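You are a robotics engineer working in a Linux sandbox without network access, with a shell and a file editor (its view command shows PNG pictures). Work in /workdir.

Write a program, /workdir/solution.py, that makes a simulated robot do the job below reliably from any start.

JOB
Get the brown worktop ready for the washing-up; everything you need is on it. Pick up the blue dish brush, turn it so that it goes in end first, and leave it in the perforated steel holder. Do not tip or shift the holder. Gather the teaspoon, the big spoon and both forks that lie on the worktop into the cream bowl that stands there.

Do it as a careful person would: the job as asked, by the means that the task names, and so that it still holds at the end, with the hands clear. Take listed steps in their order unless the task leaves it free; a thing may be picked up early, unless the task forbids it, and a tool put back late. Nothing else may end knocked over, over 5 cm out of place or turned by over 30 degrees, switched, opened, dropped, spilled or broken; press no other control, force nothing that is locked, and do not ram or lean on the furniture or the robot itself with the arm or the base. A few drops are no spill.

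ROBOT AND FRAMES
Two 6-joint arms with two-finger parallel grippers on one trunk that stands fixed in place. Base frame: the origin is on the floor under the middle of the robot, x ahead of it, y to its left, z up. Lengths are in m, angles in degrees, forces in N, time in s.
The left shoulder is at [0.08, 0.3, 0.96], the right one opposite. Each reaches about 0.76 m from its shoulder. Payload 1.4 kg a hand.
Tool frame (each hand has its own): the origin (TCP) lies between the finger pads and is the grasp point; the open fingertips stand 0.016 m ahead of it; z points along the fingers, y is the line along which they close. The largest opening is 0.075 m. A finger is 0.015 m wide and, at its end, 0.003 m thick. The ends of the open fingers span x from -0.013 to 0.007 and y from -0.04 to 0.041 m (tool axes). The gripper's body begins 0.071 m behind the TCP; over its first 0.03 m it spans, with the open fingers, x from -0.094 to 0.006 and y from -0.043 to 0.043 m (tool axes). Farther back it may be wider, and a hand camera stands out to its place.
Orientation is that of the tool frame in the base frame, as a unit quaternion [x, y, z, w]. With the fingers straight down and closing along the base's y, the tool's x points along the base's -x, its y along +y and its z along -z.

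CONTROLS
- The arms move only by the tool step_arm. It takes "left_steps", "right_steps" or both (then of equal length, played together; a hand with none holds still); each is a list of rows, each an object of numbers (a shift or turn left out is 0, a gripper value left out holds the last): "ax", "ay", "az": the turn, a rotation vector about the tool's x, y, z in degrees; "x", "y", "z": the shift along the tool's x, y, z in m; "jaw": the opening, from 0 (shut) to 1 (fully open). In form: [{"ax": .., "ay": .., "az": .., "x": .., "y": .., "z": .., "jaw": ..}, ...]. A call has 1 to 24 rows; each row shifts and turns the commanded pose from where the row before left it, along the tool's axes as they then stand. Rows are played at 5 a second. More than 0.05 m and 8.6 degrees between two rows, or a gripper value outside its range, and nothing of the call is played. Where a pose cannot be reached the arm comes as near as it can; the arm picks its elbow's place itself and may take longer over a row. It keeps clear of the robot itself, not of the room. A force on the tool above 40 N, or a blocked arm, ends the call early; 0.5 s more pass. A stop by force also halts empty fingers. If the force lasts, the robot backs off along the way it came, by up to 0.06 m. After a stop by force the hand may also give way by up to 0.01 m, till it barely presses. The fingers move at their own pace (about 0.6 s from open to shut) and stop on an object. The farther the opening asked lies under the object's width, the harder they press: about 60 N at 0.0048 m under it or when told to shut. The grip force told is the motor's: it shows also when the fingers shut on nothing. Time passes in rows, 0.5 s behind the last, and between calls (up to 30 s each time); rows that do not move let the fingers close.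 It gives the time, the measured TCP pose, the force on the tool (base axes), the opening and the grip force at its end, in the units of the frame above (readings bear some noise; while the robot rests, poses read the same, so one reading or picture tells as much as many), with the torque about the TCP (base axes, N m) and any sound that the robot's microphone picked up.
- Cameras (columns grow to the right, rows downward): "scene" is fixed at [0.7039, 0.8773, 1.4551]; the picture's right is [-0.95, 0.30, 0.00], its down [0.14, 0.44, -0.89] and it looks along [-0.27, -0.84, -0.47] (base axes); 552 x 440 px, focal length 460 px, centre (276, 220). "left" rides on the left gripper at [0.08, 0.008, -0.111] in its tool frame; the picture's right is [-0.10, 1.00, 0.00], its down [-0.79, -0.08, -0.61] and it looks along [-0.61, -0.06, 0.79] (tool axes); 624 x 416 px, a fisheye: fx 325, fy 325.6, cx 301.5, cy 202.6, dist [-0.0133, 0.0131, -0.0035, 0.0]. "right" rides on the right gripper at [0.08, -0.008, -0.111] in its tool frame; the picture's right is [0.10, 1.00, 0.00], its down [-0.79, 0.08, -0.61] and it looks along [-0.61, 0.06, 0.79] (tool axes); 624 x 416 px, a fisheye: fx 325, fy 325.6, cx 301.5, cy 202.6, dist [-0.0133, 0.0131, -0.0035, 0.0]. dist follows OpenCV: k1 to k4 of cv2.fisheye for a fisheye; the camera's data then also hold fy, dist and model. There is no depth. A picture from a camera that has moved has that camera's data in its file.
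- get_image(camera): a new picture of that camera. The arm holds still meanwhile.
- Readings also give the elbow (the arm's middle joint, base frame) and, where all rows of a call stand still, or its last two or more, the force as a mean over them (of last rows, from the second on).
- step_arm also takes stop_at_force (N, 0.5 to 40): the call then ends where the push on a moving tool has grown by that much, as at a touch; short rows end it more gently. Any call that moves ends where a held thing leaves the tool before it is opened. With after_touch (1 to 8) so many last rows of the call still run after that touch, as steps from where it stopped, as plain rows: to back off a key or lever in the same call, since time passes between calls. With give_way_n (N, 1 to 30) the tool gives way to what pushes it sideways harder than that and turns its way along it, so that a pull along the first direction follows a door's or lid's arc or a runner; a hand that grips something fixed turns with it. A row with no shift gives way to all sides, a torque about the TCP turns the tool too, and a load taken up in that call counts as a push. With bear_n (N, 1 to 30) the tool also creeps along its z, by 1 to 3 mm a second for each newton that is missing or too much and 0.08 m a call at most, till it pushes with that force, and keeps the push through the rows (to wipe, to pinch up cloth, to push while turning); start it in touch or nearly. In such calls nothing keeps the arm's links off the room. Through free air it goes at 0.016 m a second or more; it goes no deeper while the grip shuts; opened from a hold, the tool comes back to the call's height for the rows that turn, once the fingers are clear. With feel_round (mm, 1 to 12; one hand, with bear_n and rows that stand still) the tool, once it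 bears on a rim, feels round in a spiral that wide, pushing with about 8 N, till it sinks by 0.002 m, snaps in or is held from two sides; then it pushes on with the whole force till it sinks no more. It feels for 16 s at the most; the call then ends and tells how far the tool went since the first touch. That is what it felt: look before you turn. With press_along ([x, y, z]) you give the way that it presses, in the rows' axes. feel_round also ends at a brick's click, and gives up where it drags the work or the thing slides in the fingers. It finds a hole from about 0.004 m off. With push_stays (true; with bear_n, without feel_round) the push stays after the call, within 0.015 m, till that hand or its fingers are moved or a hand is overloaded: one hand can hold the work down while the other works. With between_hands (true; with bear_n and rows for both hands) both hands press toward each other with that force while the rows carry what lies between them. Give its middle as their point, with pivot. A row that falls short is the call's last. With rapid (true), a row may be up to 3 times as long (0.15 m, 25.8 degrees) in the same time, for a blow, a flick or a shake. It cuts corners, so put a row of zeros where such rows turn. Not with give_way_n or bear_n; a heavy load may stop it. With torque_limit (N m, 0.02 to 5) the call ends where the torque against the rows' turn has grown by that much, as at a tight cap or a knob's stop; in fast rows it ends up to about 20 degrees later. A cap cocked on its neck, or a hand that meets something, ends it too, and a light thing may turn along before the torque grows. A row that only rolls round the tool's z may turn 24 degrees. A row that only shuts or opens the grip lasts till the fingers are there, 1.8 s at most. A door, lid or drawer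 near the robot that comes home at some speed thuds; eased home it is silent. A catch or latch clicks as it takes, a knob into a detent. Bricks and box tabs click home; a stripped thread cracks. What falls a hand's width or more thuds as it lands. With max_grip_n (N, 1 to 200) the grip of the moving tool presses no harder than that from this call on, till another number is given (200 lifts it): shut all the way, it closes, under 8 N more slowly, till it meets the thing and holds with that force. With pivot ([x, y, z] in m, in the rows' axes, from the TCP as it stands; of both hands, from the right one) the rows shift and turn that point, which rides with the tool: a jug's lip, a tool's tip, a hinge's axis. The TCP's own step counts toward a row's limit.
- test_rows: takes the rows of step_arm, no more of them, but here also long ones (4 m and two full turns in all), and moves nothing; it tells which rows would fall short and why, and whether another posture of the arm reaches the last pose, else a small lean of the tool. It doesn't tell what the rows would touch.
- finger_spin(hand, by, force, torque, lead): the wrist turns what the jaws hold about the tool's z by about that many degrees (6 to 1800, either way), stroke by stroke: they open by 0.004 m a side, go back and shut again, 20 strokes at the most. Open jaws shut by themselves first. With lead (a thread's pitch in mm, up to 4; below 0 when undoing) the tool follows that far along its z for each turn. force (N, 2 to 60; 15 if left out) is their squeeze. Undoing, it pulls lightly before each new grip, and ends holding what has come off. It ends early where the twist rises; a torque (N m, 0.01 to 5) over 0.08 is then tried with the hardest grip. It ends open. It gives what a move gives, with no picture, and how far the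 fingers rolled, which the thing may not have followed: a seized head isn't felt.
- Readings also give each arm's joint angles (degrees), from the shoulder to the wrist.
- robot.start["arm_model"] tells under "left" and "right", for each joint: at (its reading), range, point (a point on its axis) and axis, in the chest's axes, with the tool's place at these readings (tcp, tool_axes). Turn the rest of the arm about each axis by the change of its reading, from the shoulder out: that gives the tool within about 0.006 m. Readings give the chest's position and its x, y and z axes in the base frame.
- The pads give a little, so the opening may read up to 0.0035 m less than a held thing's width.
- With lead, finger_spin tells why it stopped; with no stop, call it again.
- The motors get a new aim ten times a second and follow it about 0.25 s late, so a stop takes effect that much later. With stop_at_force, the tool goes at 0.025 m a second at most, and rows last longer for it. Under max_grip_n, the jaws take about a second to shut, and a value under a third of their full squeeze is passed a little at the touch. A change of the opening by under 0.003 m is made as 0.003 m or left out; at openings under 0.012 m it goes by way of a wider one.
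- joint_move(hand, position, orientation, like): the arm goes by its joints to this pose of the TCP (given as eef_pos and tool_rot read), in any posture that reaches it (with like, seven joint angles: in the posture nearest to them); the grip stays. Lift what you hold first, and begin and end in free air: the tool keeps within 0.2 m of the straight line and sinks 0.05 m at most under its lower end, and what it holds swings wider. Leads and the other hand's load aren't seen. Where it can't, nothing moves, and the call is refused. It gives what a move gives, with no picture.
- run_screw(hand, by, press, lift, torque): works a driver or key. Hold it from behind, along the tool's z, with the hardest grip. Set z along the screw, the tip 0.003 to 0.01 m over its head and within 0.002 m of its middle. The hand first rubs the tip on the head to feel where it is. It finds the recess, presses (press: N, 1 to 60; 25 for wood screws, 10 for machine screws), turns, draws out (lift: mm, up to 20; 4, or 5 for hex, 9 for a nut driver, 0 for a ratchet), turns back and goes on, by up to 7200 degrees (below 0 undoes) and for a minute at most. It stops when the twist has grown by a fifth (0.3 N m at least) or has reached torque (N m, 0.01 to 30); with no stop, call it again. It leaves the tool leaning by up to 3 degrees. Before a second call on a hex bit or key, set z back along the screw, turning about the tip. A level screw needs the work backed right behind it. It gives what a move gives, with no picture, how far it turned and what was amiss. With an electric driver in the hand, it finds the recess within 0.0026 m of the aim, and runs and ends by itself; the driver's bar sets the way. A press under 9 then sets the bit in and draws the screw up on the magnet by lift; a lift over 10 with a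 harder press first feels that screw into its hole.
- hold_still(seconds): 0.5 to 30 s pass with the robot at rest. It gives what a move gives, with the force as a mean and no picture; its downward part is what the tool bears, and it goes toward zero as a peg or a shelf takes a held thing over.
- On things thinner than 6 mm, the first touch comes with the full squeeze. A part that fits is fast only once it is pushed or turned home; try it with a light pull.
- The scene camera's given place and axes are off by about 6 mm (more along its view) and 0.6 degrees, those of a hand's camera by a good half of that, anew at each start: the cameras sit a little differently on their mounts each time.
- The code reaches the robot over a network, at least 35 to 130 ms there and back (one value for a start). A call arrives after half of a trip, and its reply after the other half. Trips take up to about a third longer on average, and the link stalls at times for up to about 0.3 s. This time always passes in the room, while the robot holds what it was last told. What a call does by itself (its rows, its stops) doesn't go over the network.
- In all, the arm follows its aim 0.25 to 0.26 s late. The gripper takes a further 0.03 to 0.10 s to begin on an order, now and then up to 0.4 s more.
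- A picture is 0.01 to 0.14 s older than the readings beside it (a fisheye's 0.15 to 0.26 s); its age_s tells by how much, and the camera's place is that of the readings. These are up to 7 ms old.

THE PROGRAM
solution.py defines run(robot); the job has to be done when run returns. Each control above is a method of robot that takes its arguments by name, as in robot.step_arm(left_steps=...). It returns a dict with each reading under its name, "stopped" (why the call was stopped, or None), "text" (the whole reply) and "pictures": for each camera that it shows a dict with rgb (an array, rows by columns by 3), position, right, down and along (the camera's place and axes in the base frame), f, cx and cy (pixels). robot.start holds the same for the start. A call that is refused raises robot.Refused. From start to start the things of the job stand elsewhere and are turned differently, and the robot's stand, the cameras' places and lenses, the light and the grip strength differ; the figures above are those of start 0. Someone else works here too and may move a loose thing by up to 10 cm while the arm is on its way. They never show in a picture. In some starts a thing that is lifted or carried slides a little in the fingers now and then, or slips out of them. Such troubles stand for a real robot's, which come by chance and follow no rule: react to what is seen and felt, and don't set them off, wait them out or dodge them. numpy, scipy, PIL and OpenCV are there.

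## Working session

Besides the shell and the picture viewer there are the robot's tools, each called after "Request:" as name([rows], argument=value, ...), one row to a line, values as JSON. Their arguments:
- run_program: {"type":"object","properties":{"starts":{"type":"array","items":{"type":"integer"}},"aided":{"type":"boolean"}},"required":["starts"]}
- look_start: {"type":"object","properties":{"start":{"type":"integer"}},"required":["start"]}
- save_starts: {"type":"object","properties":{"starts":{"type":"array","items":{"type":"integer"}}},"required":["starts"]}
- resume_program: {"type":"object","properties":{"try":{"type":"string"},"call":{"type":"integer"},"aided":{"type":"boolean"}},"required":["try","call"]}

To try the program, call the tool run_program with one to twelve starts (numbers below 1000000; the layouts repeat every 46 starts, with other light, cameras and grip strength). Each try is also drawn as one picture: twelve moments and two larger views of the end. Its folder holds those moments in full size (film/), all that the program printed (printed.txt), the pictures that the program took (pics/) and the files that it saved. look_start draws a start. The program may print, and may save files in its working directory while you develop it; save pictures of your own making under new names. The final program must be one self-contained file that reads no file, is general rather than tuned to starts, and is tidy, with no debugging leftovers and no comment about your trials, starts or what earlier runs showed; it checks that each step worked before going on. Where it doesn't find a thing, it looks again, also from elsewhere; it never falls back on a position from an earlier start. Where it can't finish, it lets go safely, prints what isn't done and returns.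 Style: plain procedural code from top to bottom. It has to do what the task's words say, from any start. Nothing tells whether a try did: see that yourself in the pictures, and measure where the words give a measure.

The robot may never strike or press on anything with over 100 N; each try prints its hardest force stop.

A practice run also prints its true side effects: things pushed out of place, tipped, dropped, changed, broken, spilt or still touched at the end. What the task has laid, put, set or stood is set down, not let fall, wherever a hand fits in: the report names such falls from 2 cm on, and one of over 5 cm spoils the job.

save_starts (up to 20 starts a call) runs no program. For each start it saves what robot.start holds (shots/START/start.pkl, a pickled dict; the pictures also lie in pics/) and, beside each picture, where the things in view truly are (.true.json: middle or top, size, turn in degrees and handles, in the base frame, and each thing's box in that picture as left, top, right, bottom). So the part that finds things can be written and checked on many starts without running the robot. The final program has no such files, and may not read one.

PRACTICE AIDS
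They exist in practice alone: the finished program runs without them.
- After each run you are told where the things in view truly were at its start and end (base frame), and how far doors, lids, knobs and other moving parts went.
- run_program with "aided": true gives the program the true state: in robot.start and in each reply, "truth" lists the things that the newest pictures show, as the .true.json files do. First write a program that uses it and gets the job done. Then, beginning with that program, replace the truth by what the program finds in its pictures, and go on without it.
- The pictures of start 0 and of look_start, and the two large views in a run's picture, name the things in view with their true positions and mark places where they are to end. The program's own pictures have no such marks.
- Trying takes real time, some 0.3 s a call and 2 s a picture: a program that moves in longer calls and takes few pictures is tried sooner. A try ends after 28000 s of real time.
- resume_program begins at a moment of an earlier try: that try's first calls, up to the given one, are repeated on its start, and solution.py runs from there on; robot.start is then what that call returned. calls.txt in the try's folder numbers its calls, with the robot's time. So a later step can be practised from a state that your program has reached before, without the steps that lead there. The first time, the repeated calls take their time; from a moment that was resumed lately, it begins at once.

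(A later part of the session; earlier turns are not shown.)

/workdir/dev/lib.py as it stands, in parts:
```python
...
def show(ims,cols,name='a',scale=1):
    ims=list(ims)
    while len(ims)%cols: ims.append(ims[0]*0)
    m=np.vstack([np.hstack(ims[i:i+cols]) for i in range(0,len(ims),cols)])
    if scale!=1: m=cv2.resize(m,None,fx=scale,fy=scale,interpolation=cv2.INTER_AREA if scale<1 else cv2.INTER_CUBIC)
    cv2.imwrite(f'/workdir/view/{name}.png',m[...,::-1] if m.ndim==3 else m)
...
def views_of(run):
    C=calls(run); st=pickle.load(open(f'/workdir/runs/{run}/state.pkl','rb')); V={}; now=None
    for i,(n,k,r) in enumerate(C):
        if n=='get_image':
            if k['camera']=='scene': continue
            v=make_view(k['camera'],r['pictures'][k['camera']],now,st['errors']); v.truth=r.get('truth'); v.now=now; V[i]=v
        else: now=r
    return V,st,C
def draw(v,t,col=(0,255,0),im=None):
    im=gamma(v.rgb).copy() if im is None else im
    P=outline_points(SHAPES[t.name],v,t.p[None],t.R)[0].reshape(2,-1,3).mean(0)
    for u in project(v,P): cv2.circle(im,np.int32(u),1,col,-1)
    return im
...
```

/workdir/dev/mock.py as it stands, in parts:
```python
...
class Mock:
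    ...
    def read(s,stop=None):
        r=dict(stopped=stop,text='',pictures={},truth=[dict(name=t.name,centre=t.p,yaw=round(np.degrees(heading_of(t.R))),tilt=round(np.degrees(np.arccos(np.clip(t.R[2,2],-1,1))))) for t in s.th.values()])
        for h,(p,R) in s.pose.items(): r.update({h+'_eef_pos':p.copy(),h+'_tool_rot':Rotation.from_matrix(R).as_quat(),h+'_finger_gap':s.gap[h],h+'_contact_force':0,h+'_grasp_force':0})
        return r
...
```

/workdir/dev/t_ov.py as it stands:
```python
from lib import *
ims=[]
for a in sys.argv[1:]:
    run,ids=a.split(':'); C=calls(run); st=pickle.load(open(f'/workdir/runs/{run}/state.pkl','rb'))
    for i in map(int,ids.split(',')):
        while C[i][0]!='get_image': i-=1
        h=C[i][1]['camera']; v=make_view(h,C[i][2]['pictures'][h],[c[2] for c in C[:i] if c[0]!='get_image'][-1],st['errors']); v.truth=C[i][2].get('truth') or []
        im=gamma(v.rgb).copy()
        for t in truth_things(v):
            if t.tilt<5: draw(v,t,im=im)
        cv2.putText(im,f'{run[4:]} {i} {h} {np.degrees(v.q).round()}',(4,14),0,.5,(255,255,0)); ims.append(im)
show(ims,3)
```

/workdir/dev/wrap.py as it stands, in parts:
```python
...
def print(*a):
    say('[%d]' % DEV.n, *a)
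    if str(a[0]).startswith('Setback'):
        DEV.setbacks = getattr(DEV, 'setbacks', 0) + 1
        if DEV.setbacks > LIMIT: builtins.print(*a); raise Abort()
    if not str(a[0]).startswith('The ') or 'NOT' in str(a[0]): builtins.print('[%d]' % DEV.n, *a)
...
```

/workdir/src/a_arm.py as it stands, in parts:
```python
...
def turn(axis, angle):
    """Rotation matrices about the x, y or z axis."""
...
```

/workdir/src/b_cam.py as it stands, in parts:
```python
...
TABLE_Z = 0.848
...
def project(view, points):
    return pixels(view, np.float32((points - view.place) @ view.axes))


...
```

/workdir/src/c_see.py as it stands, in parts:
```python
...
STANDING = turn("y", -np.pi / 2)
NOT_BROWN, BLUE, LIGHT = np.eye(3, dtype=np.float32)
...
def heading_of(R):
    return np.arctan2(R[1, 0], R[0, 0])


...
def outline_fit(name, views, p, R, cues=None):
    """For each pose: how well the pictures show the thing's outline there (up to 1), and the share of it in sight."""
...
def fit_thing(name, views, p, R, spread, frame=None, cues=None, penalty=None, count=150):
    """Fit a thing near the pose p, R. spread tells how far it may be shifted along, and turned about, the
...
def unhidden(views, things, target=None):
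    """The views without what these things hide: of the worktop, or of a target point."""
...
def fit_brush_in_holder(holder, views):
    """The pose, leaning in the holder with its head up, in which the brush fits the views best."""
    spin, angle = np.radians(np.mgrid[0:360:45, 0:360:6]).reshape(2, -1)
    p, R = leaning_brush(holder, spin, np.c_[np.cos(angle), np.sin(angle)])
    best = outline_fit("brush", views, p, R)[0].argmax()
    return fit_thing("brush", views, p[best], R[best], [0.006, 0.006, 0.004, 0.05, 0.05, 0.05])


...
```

```bash
cd /workdir && cut -c1-135 runs/012_start0/log.txt | head -96; for r in 3 1; do echo == $r; grep -E "loose| in  |\?|lowered|let go" runs/012_start$r/log.txt | cut -c1-120; done
```

```text
   [58] bowl           0.75/0.48 at [506. -70.] err [-4. -2.]
   [58] holder         0.67/0.54 at [ 715. -280.] err [-5. -4.]
   [58] brush          0.75/0.58 at [ 606. -433.  865.] yaw -2 tilt 0 err [-8. -4. -3.] true -1.0/0
   [58] salt shaker    0.69/0.62 at [687. 334.] err [-3. -2.]
   [58] teaspoon       0.63/0.70 at [ 445. -273.  858.] yaw -168 tilt 1 err [-4. -3.  3.] true -167.0/0
   [58] big spoon      0.67/0.67 at [ 513. -339.  857.] yaw 1 tilt 2 err [-7. -4. -0.] true 0.0/0
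   [58] first fork     0.67/0.51 at [519. 334. 853.] yaw -52 tilt 1 err [-1. -0. -6.] true -52.0/0
   [58] second fork    0.68/0.49 at [513.  80. 855.] yaw 179 tilt 1 err [-3. -2. -4.] true 179.0/0
   [61] brush          0.94/1.00 at [ 607. -431.  865.] yaw -1 tilt 0 err [-7. -2. -3.] true -1.0/0
   plan brush right 0 [ 0.05  0.53 -0.13 -0.02  6.33 -0.14  0.11 -0.01  0.01  0.04 -0.25 -0.02  0.01] 0.0 0.0
   [65] brush          0.78/0.58 at [ 612. -435.  866.] yaw -2 tilt 0 err [-2. -6. -2.] true -1.0/0
   [68] brush          0.74/0.58 at [ 614. -434.  866.] yaw -2 tilt 1 err [ 0. -5. -2.] true -1.0/0
   at grasp [ 1.42  0.31 -6.34] [-12.1, 1.3, -0.3]
   gap 0.0177 60.1 [-0.7, -1.2, 0.9]
   [80] holder         0.69/1.00 at [ 723. -275.] err [3. 1.]
   [80] held before    0.00/0.00 at [ 690. -323. 1127.] yaw -94 tilt 91 err [16. -5. -9.] true -91.0/92
   [80] held brush     0.29/1.00 at [ 681. -317. 1128.] yaw -89 tilt 90 err [ 7.  1. -8.] true -91.0/92
   place [ 6.25 -0.25 -0.28 -0.01  0.    0.04 -0.34 -0.02  0.02] 0.0 inf
   [90] holder         0.66/1.00 at [ 722. -271.] err [2. 5.]
   [90] held before    0.00/0.00 at [ 690. -308. 1141.] yaw -111 tilt 96 err [17. -6. -8.] true -104.0/96
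   [90] held brush     0.29/1.00 at [ 683. -305. 1136.] yaw -112 tilt 97 err [ 10.  -3. -13.] true -104.0/96
   place [ 6.27 -0.25 -0.31 -0.01  0.    0.05 -0.34 -0.02  0.02] 0.0 inf
   [100] holder         0.67/1.00 at [ 722. -272.] err [2. 4.]
   [100] held before    0.00/0.00 at [ 691. -306. 1141.] yaw -108 tilt 96 err [ 17. -10.  -7.] true -101.0/96
   [100] held brush     0.31/1.00 at [ 688. -304. 1132.] yaw -103 tilt 95 err [ 14.  -8. -16.] true -101.0/96
   place [ 6.17 -0.25 -0.17 -0.02  0.01  0.03 -0.26 -0.03  0.02] 0.01 0.014
   lowered [ 0.44 -1.57  4.69] [-2.7, -0.3, -1.1]
   [108] let go         0.00/0.00 at [ 702. -289.  983.] yaw -60 tilt 79 err [  8.  -9. -19.] true -70.0/81
   [120] brush loose    0.35/0.55 at [ 712. -500.  869.] yaw 139 tilt 0 err [  -8. -198.  -86.] true -73.0/47
   [120] brush in       0.29/1.00 at [ 730. -304.  955.] yaw -82 tilt 87 err [10. -2. -0.] true -73.0/47
   [123] teaspoon       0.71/1.00 at [ 446. -275.  858.] yaw -169 tilt 2 err [-3. -5.  3.] true -167.0/0
   [123] holder         0.51/0.20 at [ 712. -280.] err [-7. -6.]
   plan teaspoon right 3 [ 0.    0.01  0.01 -0.03  3.49  0.23 -0.    0.01  0.    0.05] 0.0 0.0
   [127] teaspoon       0.83/1.00 at [ 446. -273.  858.] yaw -167 tilt 2 err [-3. -3.  3.] true -167.0/0
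   [130] teaspoon       0.84/0.94 at [ 443. -273.  857.] yaw -168 tilt 1 err [-6. -3.  2.] true -167.0/0
   at grasp [-0.62 -0.7  -0.57] [-0.4, 1.3, 5.4]
   gap 0.0047 60.1 [0.6, 0.8, 4.4]
   [140] bowl           0.93/0.61 at [507. -73.] err [-3. -5.]
   [140] held before    0.00/0.00 at [513. -67. 955.] yaw -153 tilt 13 err [-0. -3.  0.] true -152.0/18
   [140] held teaspoon  0.63/0.33 at [518. -64. 957.] yaw -153 tilt 16 err [5. 0. 2.] true -152.0/18
   place [ 3.75  0.23 -0.    0.01  0.    0.05] 0.0 0.007
   lowered [1.05 0.86 1.24] [9.7, 6.0, 3.1]
   [147] let go         0.00/0.00 at [516. -67. 897.] yaw -145 tilt 14 err [ 2. -4.  2.] true -144.0/20
   [156] teaspoon loose 0.22/0.55 at [319. 128. 856.] yaw -11 tilt 0 err [-196.  191.  -36.] true -144.0/16
   [156] teaspoon in    0.45/1.00 at [522. -67. 912.] yaw -144 tilt 3 err [ 7. -4. 20.] true -144.0/16
   [159] big spoon      0.91/1.00 at [ 517. -341.  858.] yaw 1 tilt 3 err [-3. -6.  1.] true 0.0/0
   plan big spoon right 0 [-0.01  0.03  0.    0.01  2.03  0.19 -0.13  0.01 -0.02  0.06] 0.0 0.0
   [163] big spoon      0.85/0.64 at [ 519. -339.  858.] yaw 1 tilt 3 err [-1. -4.  1.] true 0.0/0
   [166] big spoon      0.87/0.64 at [ 520. -336.  858.] yaw 2 tilt 3 err [-0. -1.  1.] true 0.0/0
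   at grasp [ 0.68 -0.19 -1.26] [6.0, -0.4, 5.7]
   gap 0.0068 59.8 [3.0, -0.2, 4.0]
   [176] bowl           0.85/0.69 at [514. -72.] err [ 4. -4.]
   [176] held before    0.00/0.00 at [518. -90. 960.] yaw 119 tilt 12 err [ 1. -1.  1.] true 117.0/16
   [176] held big spoon 0.70/0.28 at [519. -89. 960.] yaw 117 tilt 13 err [2. 0. 1.] true 117.0/16
   place [ 2.13  0.19 -0.14  0.01 -0.02  0.06] 0.0 0.013
   lowered [-0.35  0.4  -2.38] [-4.6, -3.2, -3.1]
   [183] let go         0.00/0.00 at [526. -92. 905.] yaw 122 tilt 13 err [ 1. -1.  1.] true 122.0/16
   [192] big spoon loose 0.25/0.84 at [388. -17. 857.] yaw 88 tilt 0 err [-143.   81.  -42.] true 120.0/20
   [192] big spoon in   0.60/0.94 at [ 536. -102.  899.] yaw 121 tilt 21 err [ 5. -4.  0.] true 120.0/20
   [197] first fork     0.87/1.00 at [519. 333. 854.] yaw -52 tilt 1 err [-1. -1. -5.] true -52.0/0
   plan first fork left 0 [-0.    0.02 -0.    0.05  4.44  0.17  0.52 -0.    0.03  0.06] 0.0 0.0
   [201] first fork     0.86/0.53 at [519. 333. 854.] yaw -53 tilt 1 err [-1. -1. -5.] true -52.0/0
   [201] second fork    0.59/0.47 at [515.  96. 866.] yaw -179 tilt 1 err [-1. 14.  7.] true 179.0/0
   [204] first fork     0.81/0.50 at [520. 333. 854.] yaw -51 tilt 1 err [ 0. -1. -5.] true -52.0/0
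   at grasp [-0.03  0.28  0.69] [-5.9, -0.1, 1.6]
   gap 0.0062 59.8 [0.6, -0.2, 2.7]
   [211] bowl           0.75/0.69 at [506. -68.] err [-4.  0.]
   [211] held before    0.00/0.00 at [507. -49. 964.] yaw -107 tilt 30 err [ 2. -3. -6.] true -105.0/30
   [211] held fork      0.69/0.28 at [517. -15. 970.] yaw -110 tilt 35 err [12. 31.  0.] true -105.0/30
   place [3.49 0.15 0.25 0.01 0.03 0.07] 0.0 0.047
   [214] bowl           0.70/0.67 at [509. -67.] err [-1.  1.]
   [214] held before    0.00/0.00 at [518. -32. 978.] yaw -161 tilt 16 err [33. 13.  4.] true -157.0/17
   [214] held fork      0.71/0.28 at [514. -34. 977.] yaw -160 tilt 12 err [29. 11.  3.] true -157.0/17
   place [3.59 0.14 0.2  0.01 0.04 0.07] 0.0 0.009
   lowered [2.04 0.1  8.45] [4.0, -4.8, 3.5]
   [221] let go         0.00/0.00 at [523. -31. 924.] yaw -154 tilt 15 err [26. 13.  3.] true -151.0/18
   [231] second fork    0.80/0.70 at [512.  79. 856.] yaw 178 tilt 0 err [-4. -3. -3.] true 179.0/0
   [231] fork loose     0.28/0.28 at [ 309. -124.  859.] yaw -142 tilt 0 err [-220.  -85.  -46.] true -153.0/24
   [231] first fork in  0.73/0.45 at [538. -40. 896.] yaw -149 tilt 14 err [ 9. -1. -9.] true -153.0/24
   [236] second fork    0.95/1.00 at [513.  80. 856.] yaw 179 tilt 0 err [-3. -2. -3.] true 179.0/0
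   plan second fork left 3 [ 0.    0.48 -0.   -0.06  2.63  0.18  0.04  0.02 -0.02  0.06] 0.0 0.0
   [240] second fork    0.84/0.67 at [514.  82. 856.] yaw 178 tilt 1 err [-2. -0. -3.] true 179.0/0
   [240] salt shaker    0.67/1.00 at [677. 329.] err [-13.  -7.]
   [243] second fork    0.79/0.56 at [512.  83. 856.] yaw 178 tilt 1 err [-4.  1. -3.] true 179.0/0
   at grasp [ 1.8  -0.12 -2.42] [-1.5, 0.7, 0.1]
   gap 0.0059 60.0 [0.7, -1.4, 1.9]
   [253] bowl           0.64/0.64 at [500. -65.] err [-9.  3.]
   [253] held before    0.00/0.00 at [515. -84. 971.] yaw 153 tilt 10 err [ 1. -2. -4.] true 149.0/11
   [253] held fork      0.77/0.31 at [516. -85. 966.] yaw 151 tilt 12 err [ 2. -3. -9.] true 149.0/11
   place [ 2.71  0.18  0.12  0.02 -0.02  0.06] 0.0 0.009
   lowered [ 0.57 -0.05 -1.49] [7.7, -6.3, 1.5]
   [257] let go         0.00/0.00 at [520. -81. 911.] yaw 156 tilt 12 err [ 2.  1. -9.] true 153.0/11
   [266] fork loose     0.35/0.25 at [ 556. -268.  860.] yaw -89 tilt 1 err [  25. -181.  -46.] true 151.0/13
   [266] second fork in 0.71/0.61 at [532. -94. 903.] yaw 152 tilt 15 err [ 1. -7. -3.] true 151.0/13
   [272] teaspoon loose 0.47/0.43 at [ 564. -221.  854.] yaw -74 tilt 0 err [  34. -154.  -37.] true -148.0/26
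   [272] big spoon loose 0.31/0.29 at [ 563. -252.  860.] yaw -81 tilt 0 err [  39. -146.  -39.] true 103.0/27
== 3
   [68] bowl?          0.32/0.14 at [493. -59.] err [-25. -24.]
   lowered [-0.77  2.81  1.29] [-0.1, 0.0, 1.3]
   [87] let go         0.00/0.00 at [ 604. -216.  972.] yaw 101 tilt 63 err [  5.  -8. -16.] true 106.0/65
   [97] brush loose    0.16/0.81 at [ 636. -408.  870.] yaw -52 tilt 1 err [  22. -193.  -85.] true 104.0/47
   [97] brush in       0.32/1.00 at [ 589. -229.  964.] yaw 161 tilt 115 err [-25. -14.   9.] true 104.0/47
   lowered [-2.   -0.31 -5.36] [10.9, 7.3, 3.2]
   [121] let go         0.00/0.00 at [495. -49. 889.] yaw 42 tilt 14 err [ -2.  -5. -10.] true 42.0/9
   [130] teaspoon loose 0.10/0.09 at [ 694. -176.  856.] yaw 74 tilt 0 err [ 193. -132.  -34.] true 44.0/25
   [130] teaspoon in    0.29/1.00 at [499. -44. 894.] yaw 37 tilt 13 err [-2.  0.  4.] true 44.0/25
   lowered [-0.97  2.06  3.29] [3.5, 3.5, 1.2]
   [155] let go         0.00/0.00 at [475. -40. 911.] yaw 7 tilt 10 err [-12.  -4.  -8.] true 7.0/11
   [164] big spoon loose 0.22/0.21 at [ 676. -231.  857.] yaw -46 tilt 1 err [ 197. -189.  -42.] true 4.0/24
   [164] big spoon in   0.54/0.61 at [475. -43. 894.] yaw 2 tilt 26 err [-4. -1. -5.] true 4.0/24
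   lowered [0.85 0.19 3.98] [10.2, -3.2, 1.8]
   [194] let go         0.00/0.00 at [520. -45. 921.] yaw 34 tilt 12 err [  6.  -1. -10.] true 21.0/39
   [203] fork loose     0.17/0.78 at [387.  85. 861.] yaw 89 tilt 2 err [-100.  142.  -43.] true 20.0/22
   [203] first fork in  0.61/0.37 at [480. -61. 898.] yaw 18 tilt 13 err [-7. -4. -6.] true 20.0/22
   lowered [ 1.82 -1.2   7.  ] [0.2, -1.8, 2.5]
   [230] let go         0.00/0.00 at [511. -35. 922.] yaw 151 tilt 10 err [  8.  -5. -22.] true 151.0/22
   [239] holder?        0.00/0.01 at [ 594. -236.] err [-26.   4.]
   [239] fork loose     0.24/0.78 at [383. -53. 849.] yaw -92 tilt 176 err [-104.    5.  -55.] true 20.0/21
   [245] holder?        0.07/0.09 at [ 593. -236.] err [-27.   4.]
   [245] teaspoon loose 0.22/0.18 at [ 715. -187.  857.] yaw 122 tilt 1 err [ 217. -146.  -34.] true 53.0/30
   [245] big spoon loose 0.24/0.48 at [299. 123. 856.] yaw -13 tilt 2 err [-176.  164.  -43.] true 2.0/23
   [245] fork loose     0.26/0.43 at [295. 123. 858.] yaw -5 tilt 2 err [-192.  181.  -46.] true 20.0/21
   [245] fork loose     0.26/0.44 at [291. 125. 859.] yaw -7 tilt 2 err [-196.  183.  -45.] true 20.0/21
== 1
   lowered [ 4.05 -0.06  5.38] [-0.2, 0.5, 2.9]
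   [89] let go         0.00/0.00 at [679. -30. 981.] yaw 121 tilt 93 err [ 6. -5. -8.] true 126.0/94
   [99] brush loose    0.16/0.44 at [708.  92. 861.] yaw -121 tilt 97 err [ 34. 113. -94.] true 113.0/47
   [99] brush in       0.39/1.00 at [677. -15. 954.] yaw 134 tilt 91 err [ 3.  6. -1.] true 113.0/47
   [109] big spoon?     0.25/0.11 at [ 430. -140.  859.] yaw -3 tilt 0 err [-3.  2.  2.] true -2.0/0
   lowered [ 0.12  1.01 -0.68] [6.3, 7.9, 0.3]
   [126] let go         0.00/0.00 at [438. 154. 895.] yaw -137 tilt 13 err [ 2. -1. -2.] true -135.0/20
   [135] teaspoon loose 0.26/0.57 at [329. 136. 855.] yaw -94 tilt 0 err [-112.  -20.  -36.] true -137.0/15
   [135] teaspoon in    0.55/1.00 at [440. 156. 897.] yaw -137 tilt 11 err [-1. -0.  6.] true -137.0/15
   lowered [-1.34  2.13 -1.02] [8.1, 7.5, 1.7]
   [163] let go         0.00/0.00 at [417. 175. 907.] yaw -58 tilt 16 err [ 0. -1. -0.] true -56.0/19
   [172] big spoon loose 0.16/0.78 at [328. 157. 857.] yaw -94 tilt 0 err [-88. -23. -43.] true -56.0/18
   [172] big spoon in   0.65/0.89 at [414. 180. 898.] yaw -56 tilt 24 err [-2.  0. -2.] true -56.0/18
   lowered [-0.48 -0.64  0.87] [2.7, -1.8, -0.1]
   [194] let go         0.00/0.00 at [425. 171. 915.] yaw -72 tilt 20 err [-2. 11. -2.] true -74.0/8
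   [203] fork loose     0.25/0.41 at [346. 190. 860.] yaw -124 tilt 1 err [-80.  15. -47.] true -78.0/15
   [203] first fork in  0.73/0.61 at [426. 181. 909.] yaw -75 tilt 13 err [0. 6. 2.] true -78.0/15
   lowered [-0.85 -0.77  2.68] [5.0, -1.6, 0.6]
   [227] let go         0.00/0.00 at [450. 140. 919.] yaw 171 tilt 9 err [-1.  2. -4.] true 167.0/16
   [236] fork loose     0.33/0.67 at [321.  95. 852.] yaw -91 tilt 2 err [-111.  -81.  -54.] true -80.0/13
   [242] teaspoon loose 0.32/0.46 at [333.  14. 855.] yaw 99 tilt 0 err [-106. -147.  -37.] true -137.0/21
   [242] big spoon loose 0.24/0.21 at [286. -30. 857.] yaw -121 tilt 0 err [-130. -211.  -43.] true -56.0/20
   [242] fork loose     0.33/0.33 at [313. -17. 858.] yaw 81 tilt 1 err [-144. -151.  -50.] true 160.0/21
   [242] fork loose     0.33/0.31 at [315. -17. 862.] yaw 81 tilt 0 err [-142. -151.  -46.] true 160.0/21
```

View /workdir/runs/012_start3/film.png

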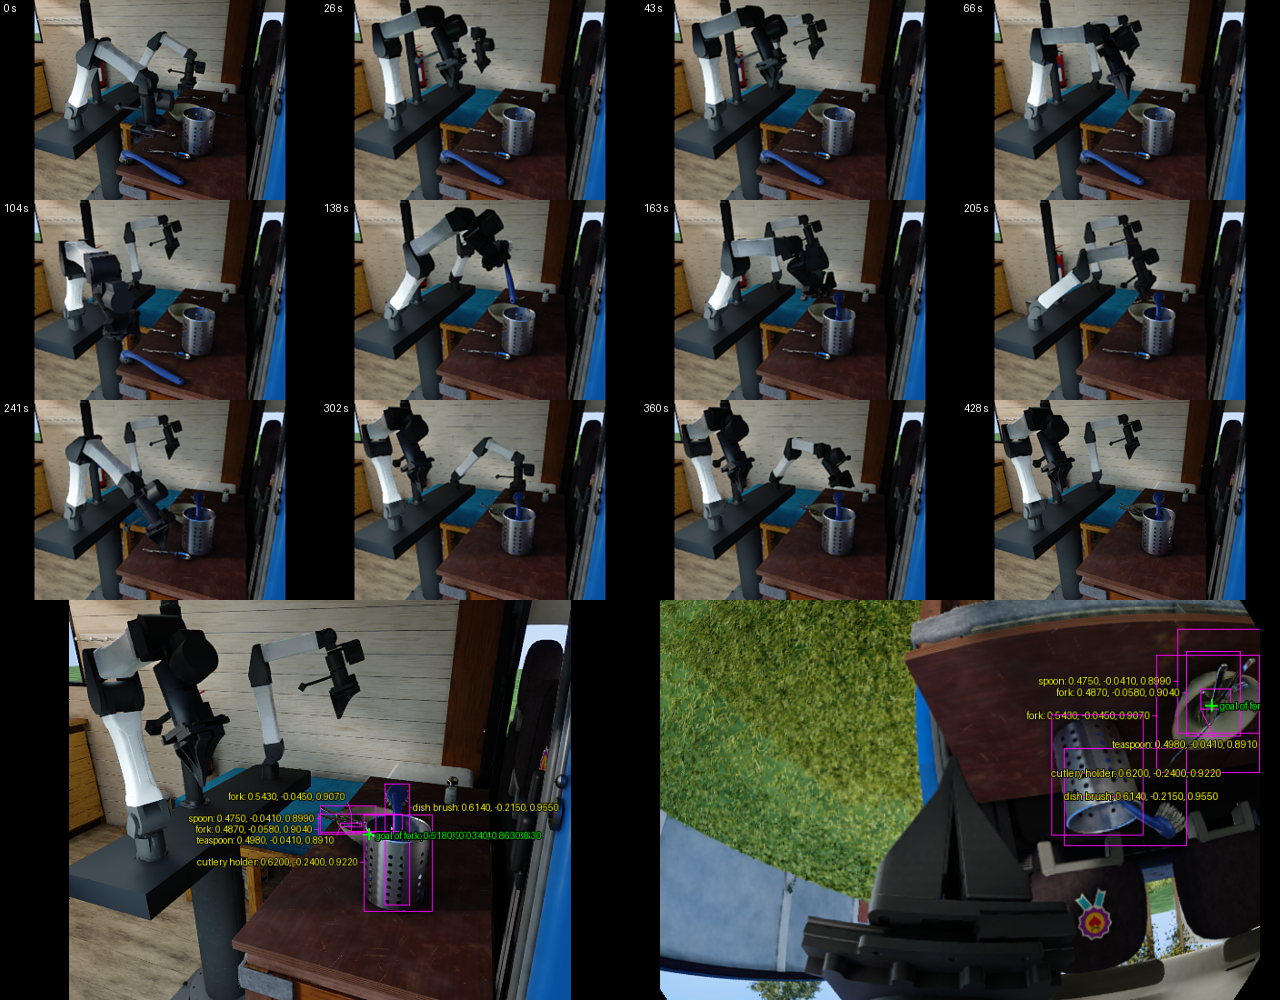

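```bash
cd /workdir/dev && python3 t_ov.py 012_start0:76,80,211,116,120,272
```

```text
(no output)
```

View /workdir/view/a.png

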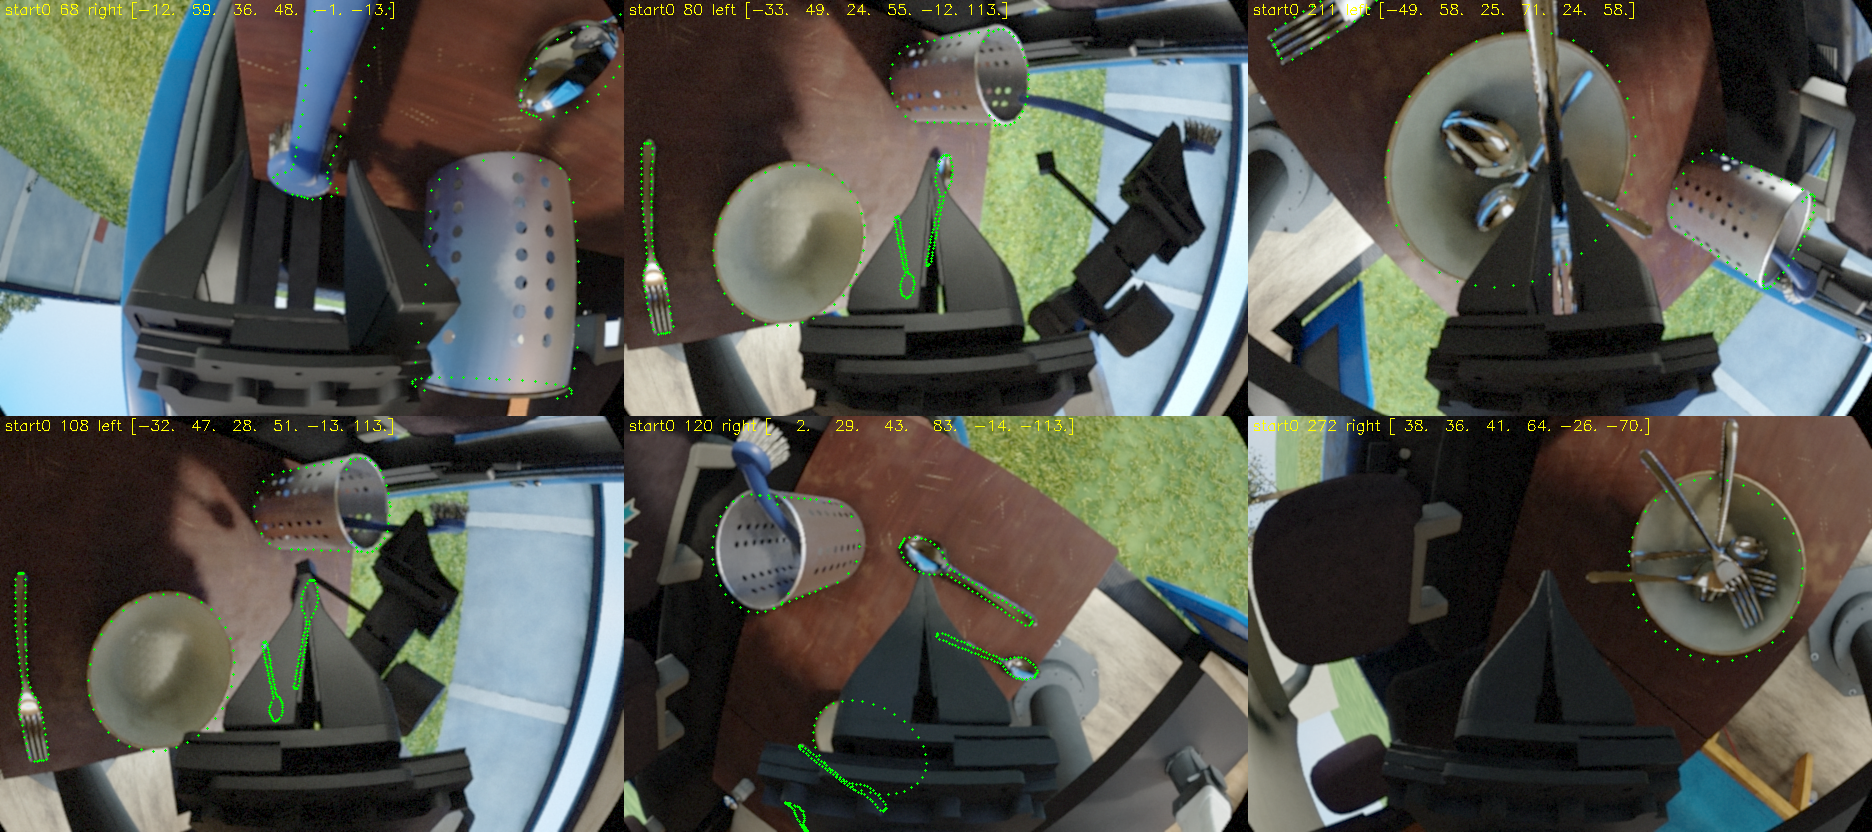

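```bash
cd /workdir/dev && cat > t_brush.py <<'EOF'
from lib import *
import re
ims=[]
for run in sys.argv[1:]:
    V,st,C=views_of(run); log=open(f'/workdir/runs/{run}/log.txt').read()
    holder=None
    for m in re.finditer(r'\[(\d+)\] (holder|held before|brush in) .*? at \[(.*?)\]( yaw (\S+))?',log):
        n=int(m[1]); p=np.array(m[3].split(),float)/1e3
        if m[2]=='holder': holder=SimpleNamespace(name='holder',p=np.r_[p,TABLE_Z],R=STANDING); continue
        if m[2]=='brush in':
            vs=[V[i] for i in sorted(V) if i<=n][-2:]; T=[t for t in vs[-1].truth if t['name']=='dish brush'][0]
            for label,w in ('plain',vs),('masked',unhidden(vs,[holder])):
                t=fit_brush_in_holder(holder,w); print(run,n,label,'%.2f/%.2f'%(t.fit,t.seen),((t.p-T['centre'])*1e3).round(),round(np.degrees(heading_of(t.R))),T['yaw'])
            ims+=[draw(v,t) for v in vs]
show(ims,4,scale=.7)
EOF
python3 t_brush.py 012_start0 012_start1 012_start3
```

```text
012_start0 120 plain 0.30/1.00 [11. -0. -3.] -81 -73.0
012_start0 120 masked 0.54/0.33 [10.  5. -3.] -90 -73.0
012_start1 99 plain 0.40/1.00 [  8.   1. -10.] 107 113.0
012_start1 99 masked 0.37/0.29 [14. -8.  6.] 131 113.0
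012_start3 97 plain 0.33/1.00 [-23. -11.  10.] 155 104.0
012_start3 97 masked 0.28/0.23 [-19.   0.   8.] 121 104.0
```

View /workdir/view/a.png

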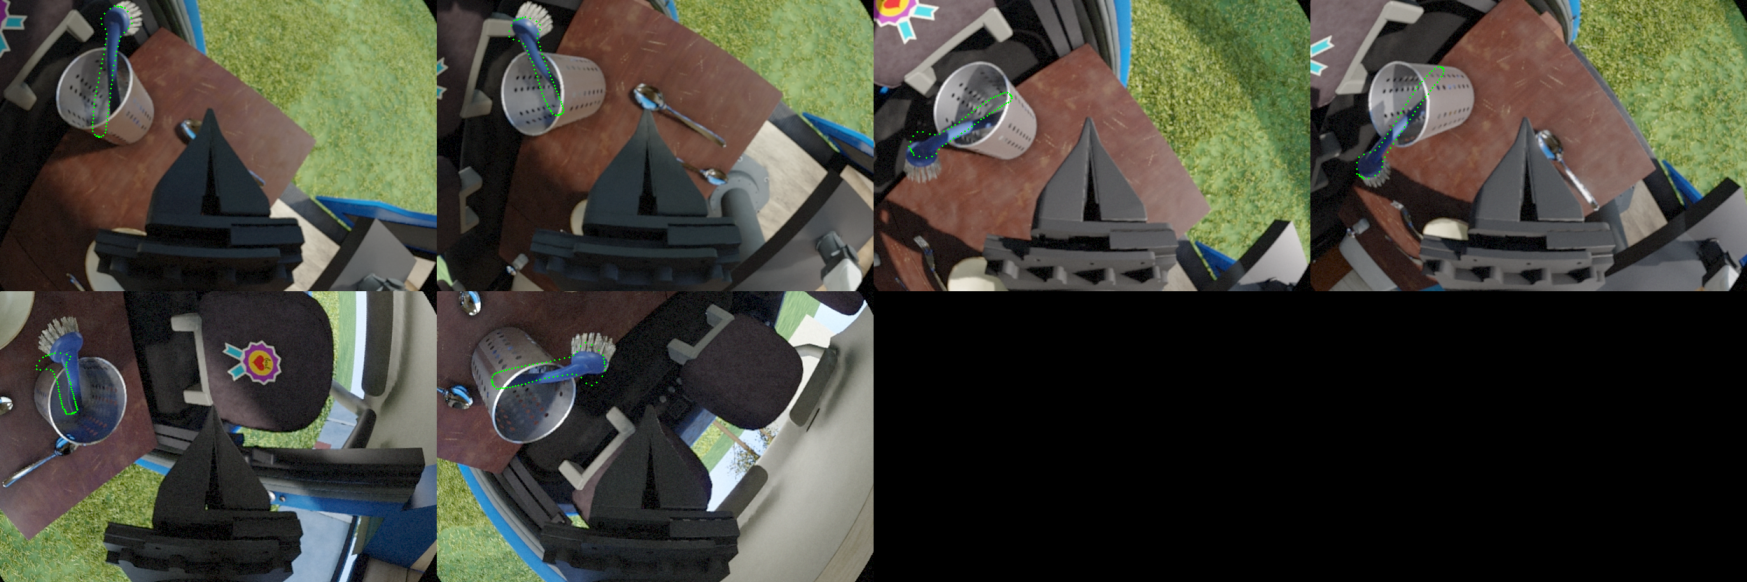

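```bash
cd /workdir/dev && cat > t_brush2.py <<'EOF'
from lib import *
ims=[]
for a in sys.argv[1:]:
    run,n=a.split(':'); n=int(n); V,st,C=views_of(run)
    vs=[V[i] for i in sorted(V) if i<=n][-2:]; T=[t for t in vs[-1].truth if t['name']=='dish brush'][0]
    t=SimpleNamespace(name='brush',p=np.array(T['centre']),R=turn('z',np.radians(T['yaw']))@turn('y',-np.radians(T['tilt'])))
    for cues in [BLUE],[BLUE,-.7*LIGHT]:
        f=fit_thing('brush',vs,t.p,t.R,[.004,.004,.003,.1,.04,.04],cues=cues)
        print(a,outline_fit('brush',vs,t.p[None],t.R,cues)[0],round(f.fit,2),(f.p-t.p)*1e3)
    for v in vs:
        c=np.int32(project(v,t.p+.05*t.R[:,0])); c=np.clip(c,[90,90],[534,326]); cut=lambda im:cv2.resize(im[c[1]-90:c[1]+90,c[0]-90:c[0]+90],None,fx=1.7,fy=1.7)
        ims+=[cut(draw(v,t)),cut(np.uint8(np.clip(np.nan_to_num(v.cues[...,1:2].repeat(3,2))*100+50,0,255)))]
show(ims,4)
EOF
python3 t_brush2.py 012_start0:120 012_start1:99 012_start3:97
```

```text
012_start0:120 [0.02] 0.4 [-2.97 -3.14 -6.9 ]
012_start0:120 [0.12] 0.49 [-1.75 -3.72 -7.93]
012_start1:99 [0.26] 0.47 [ 3.47 -1.38 -8.23]
012_start1:99 [0.34] 0.52 [  7.37   7.65 -10.95]
012_start3:97 [0.07] 0.45 [ 0.34 -0.22 -9.37]
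012_start3:97 [0.18] 0.53 [ 0.24  0.18 -8.06]
```

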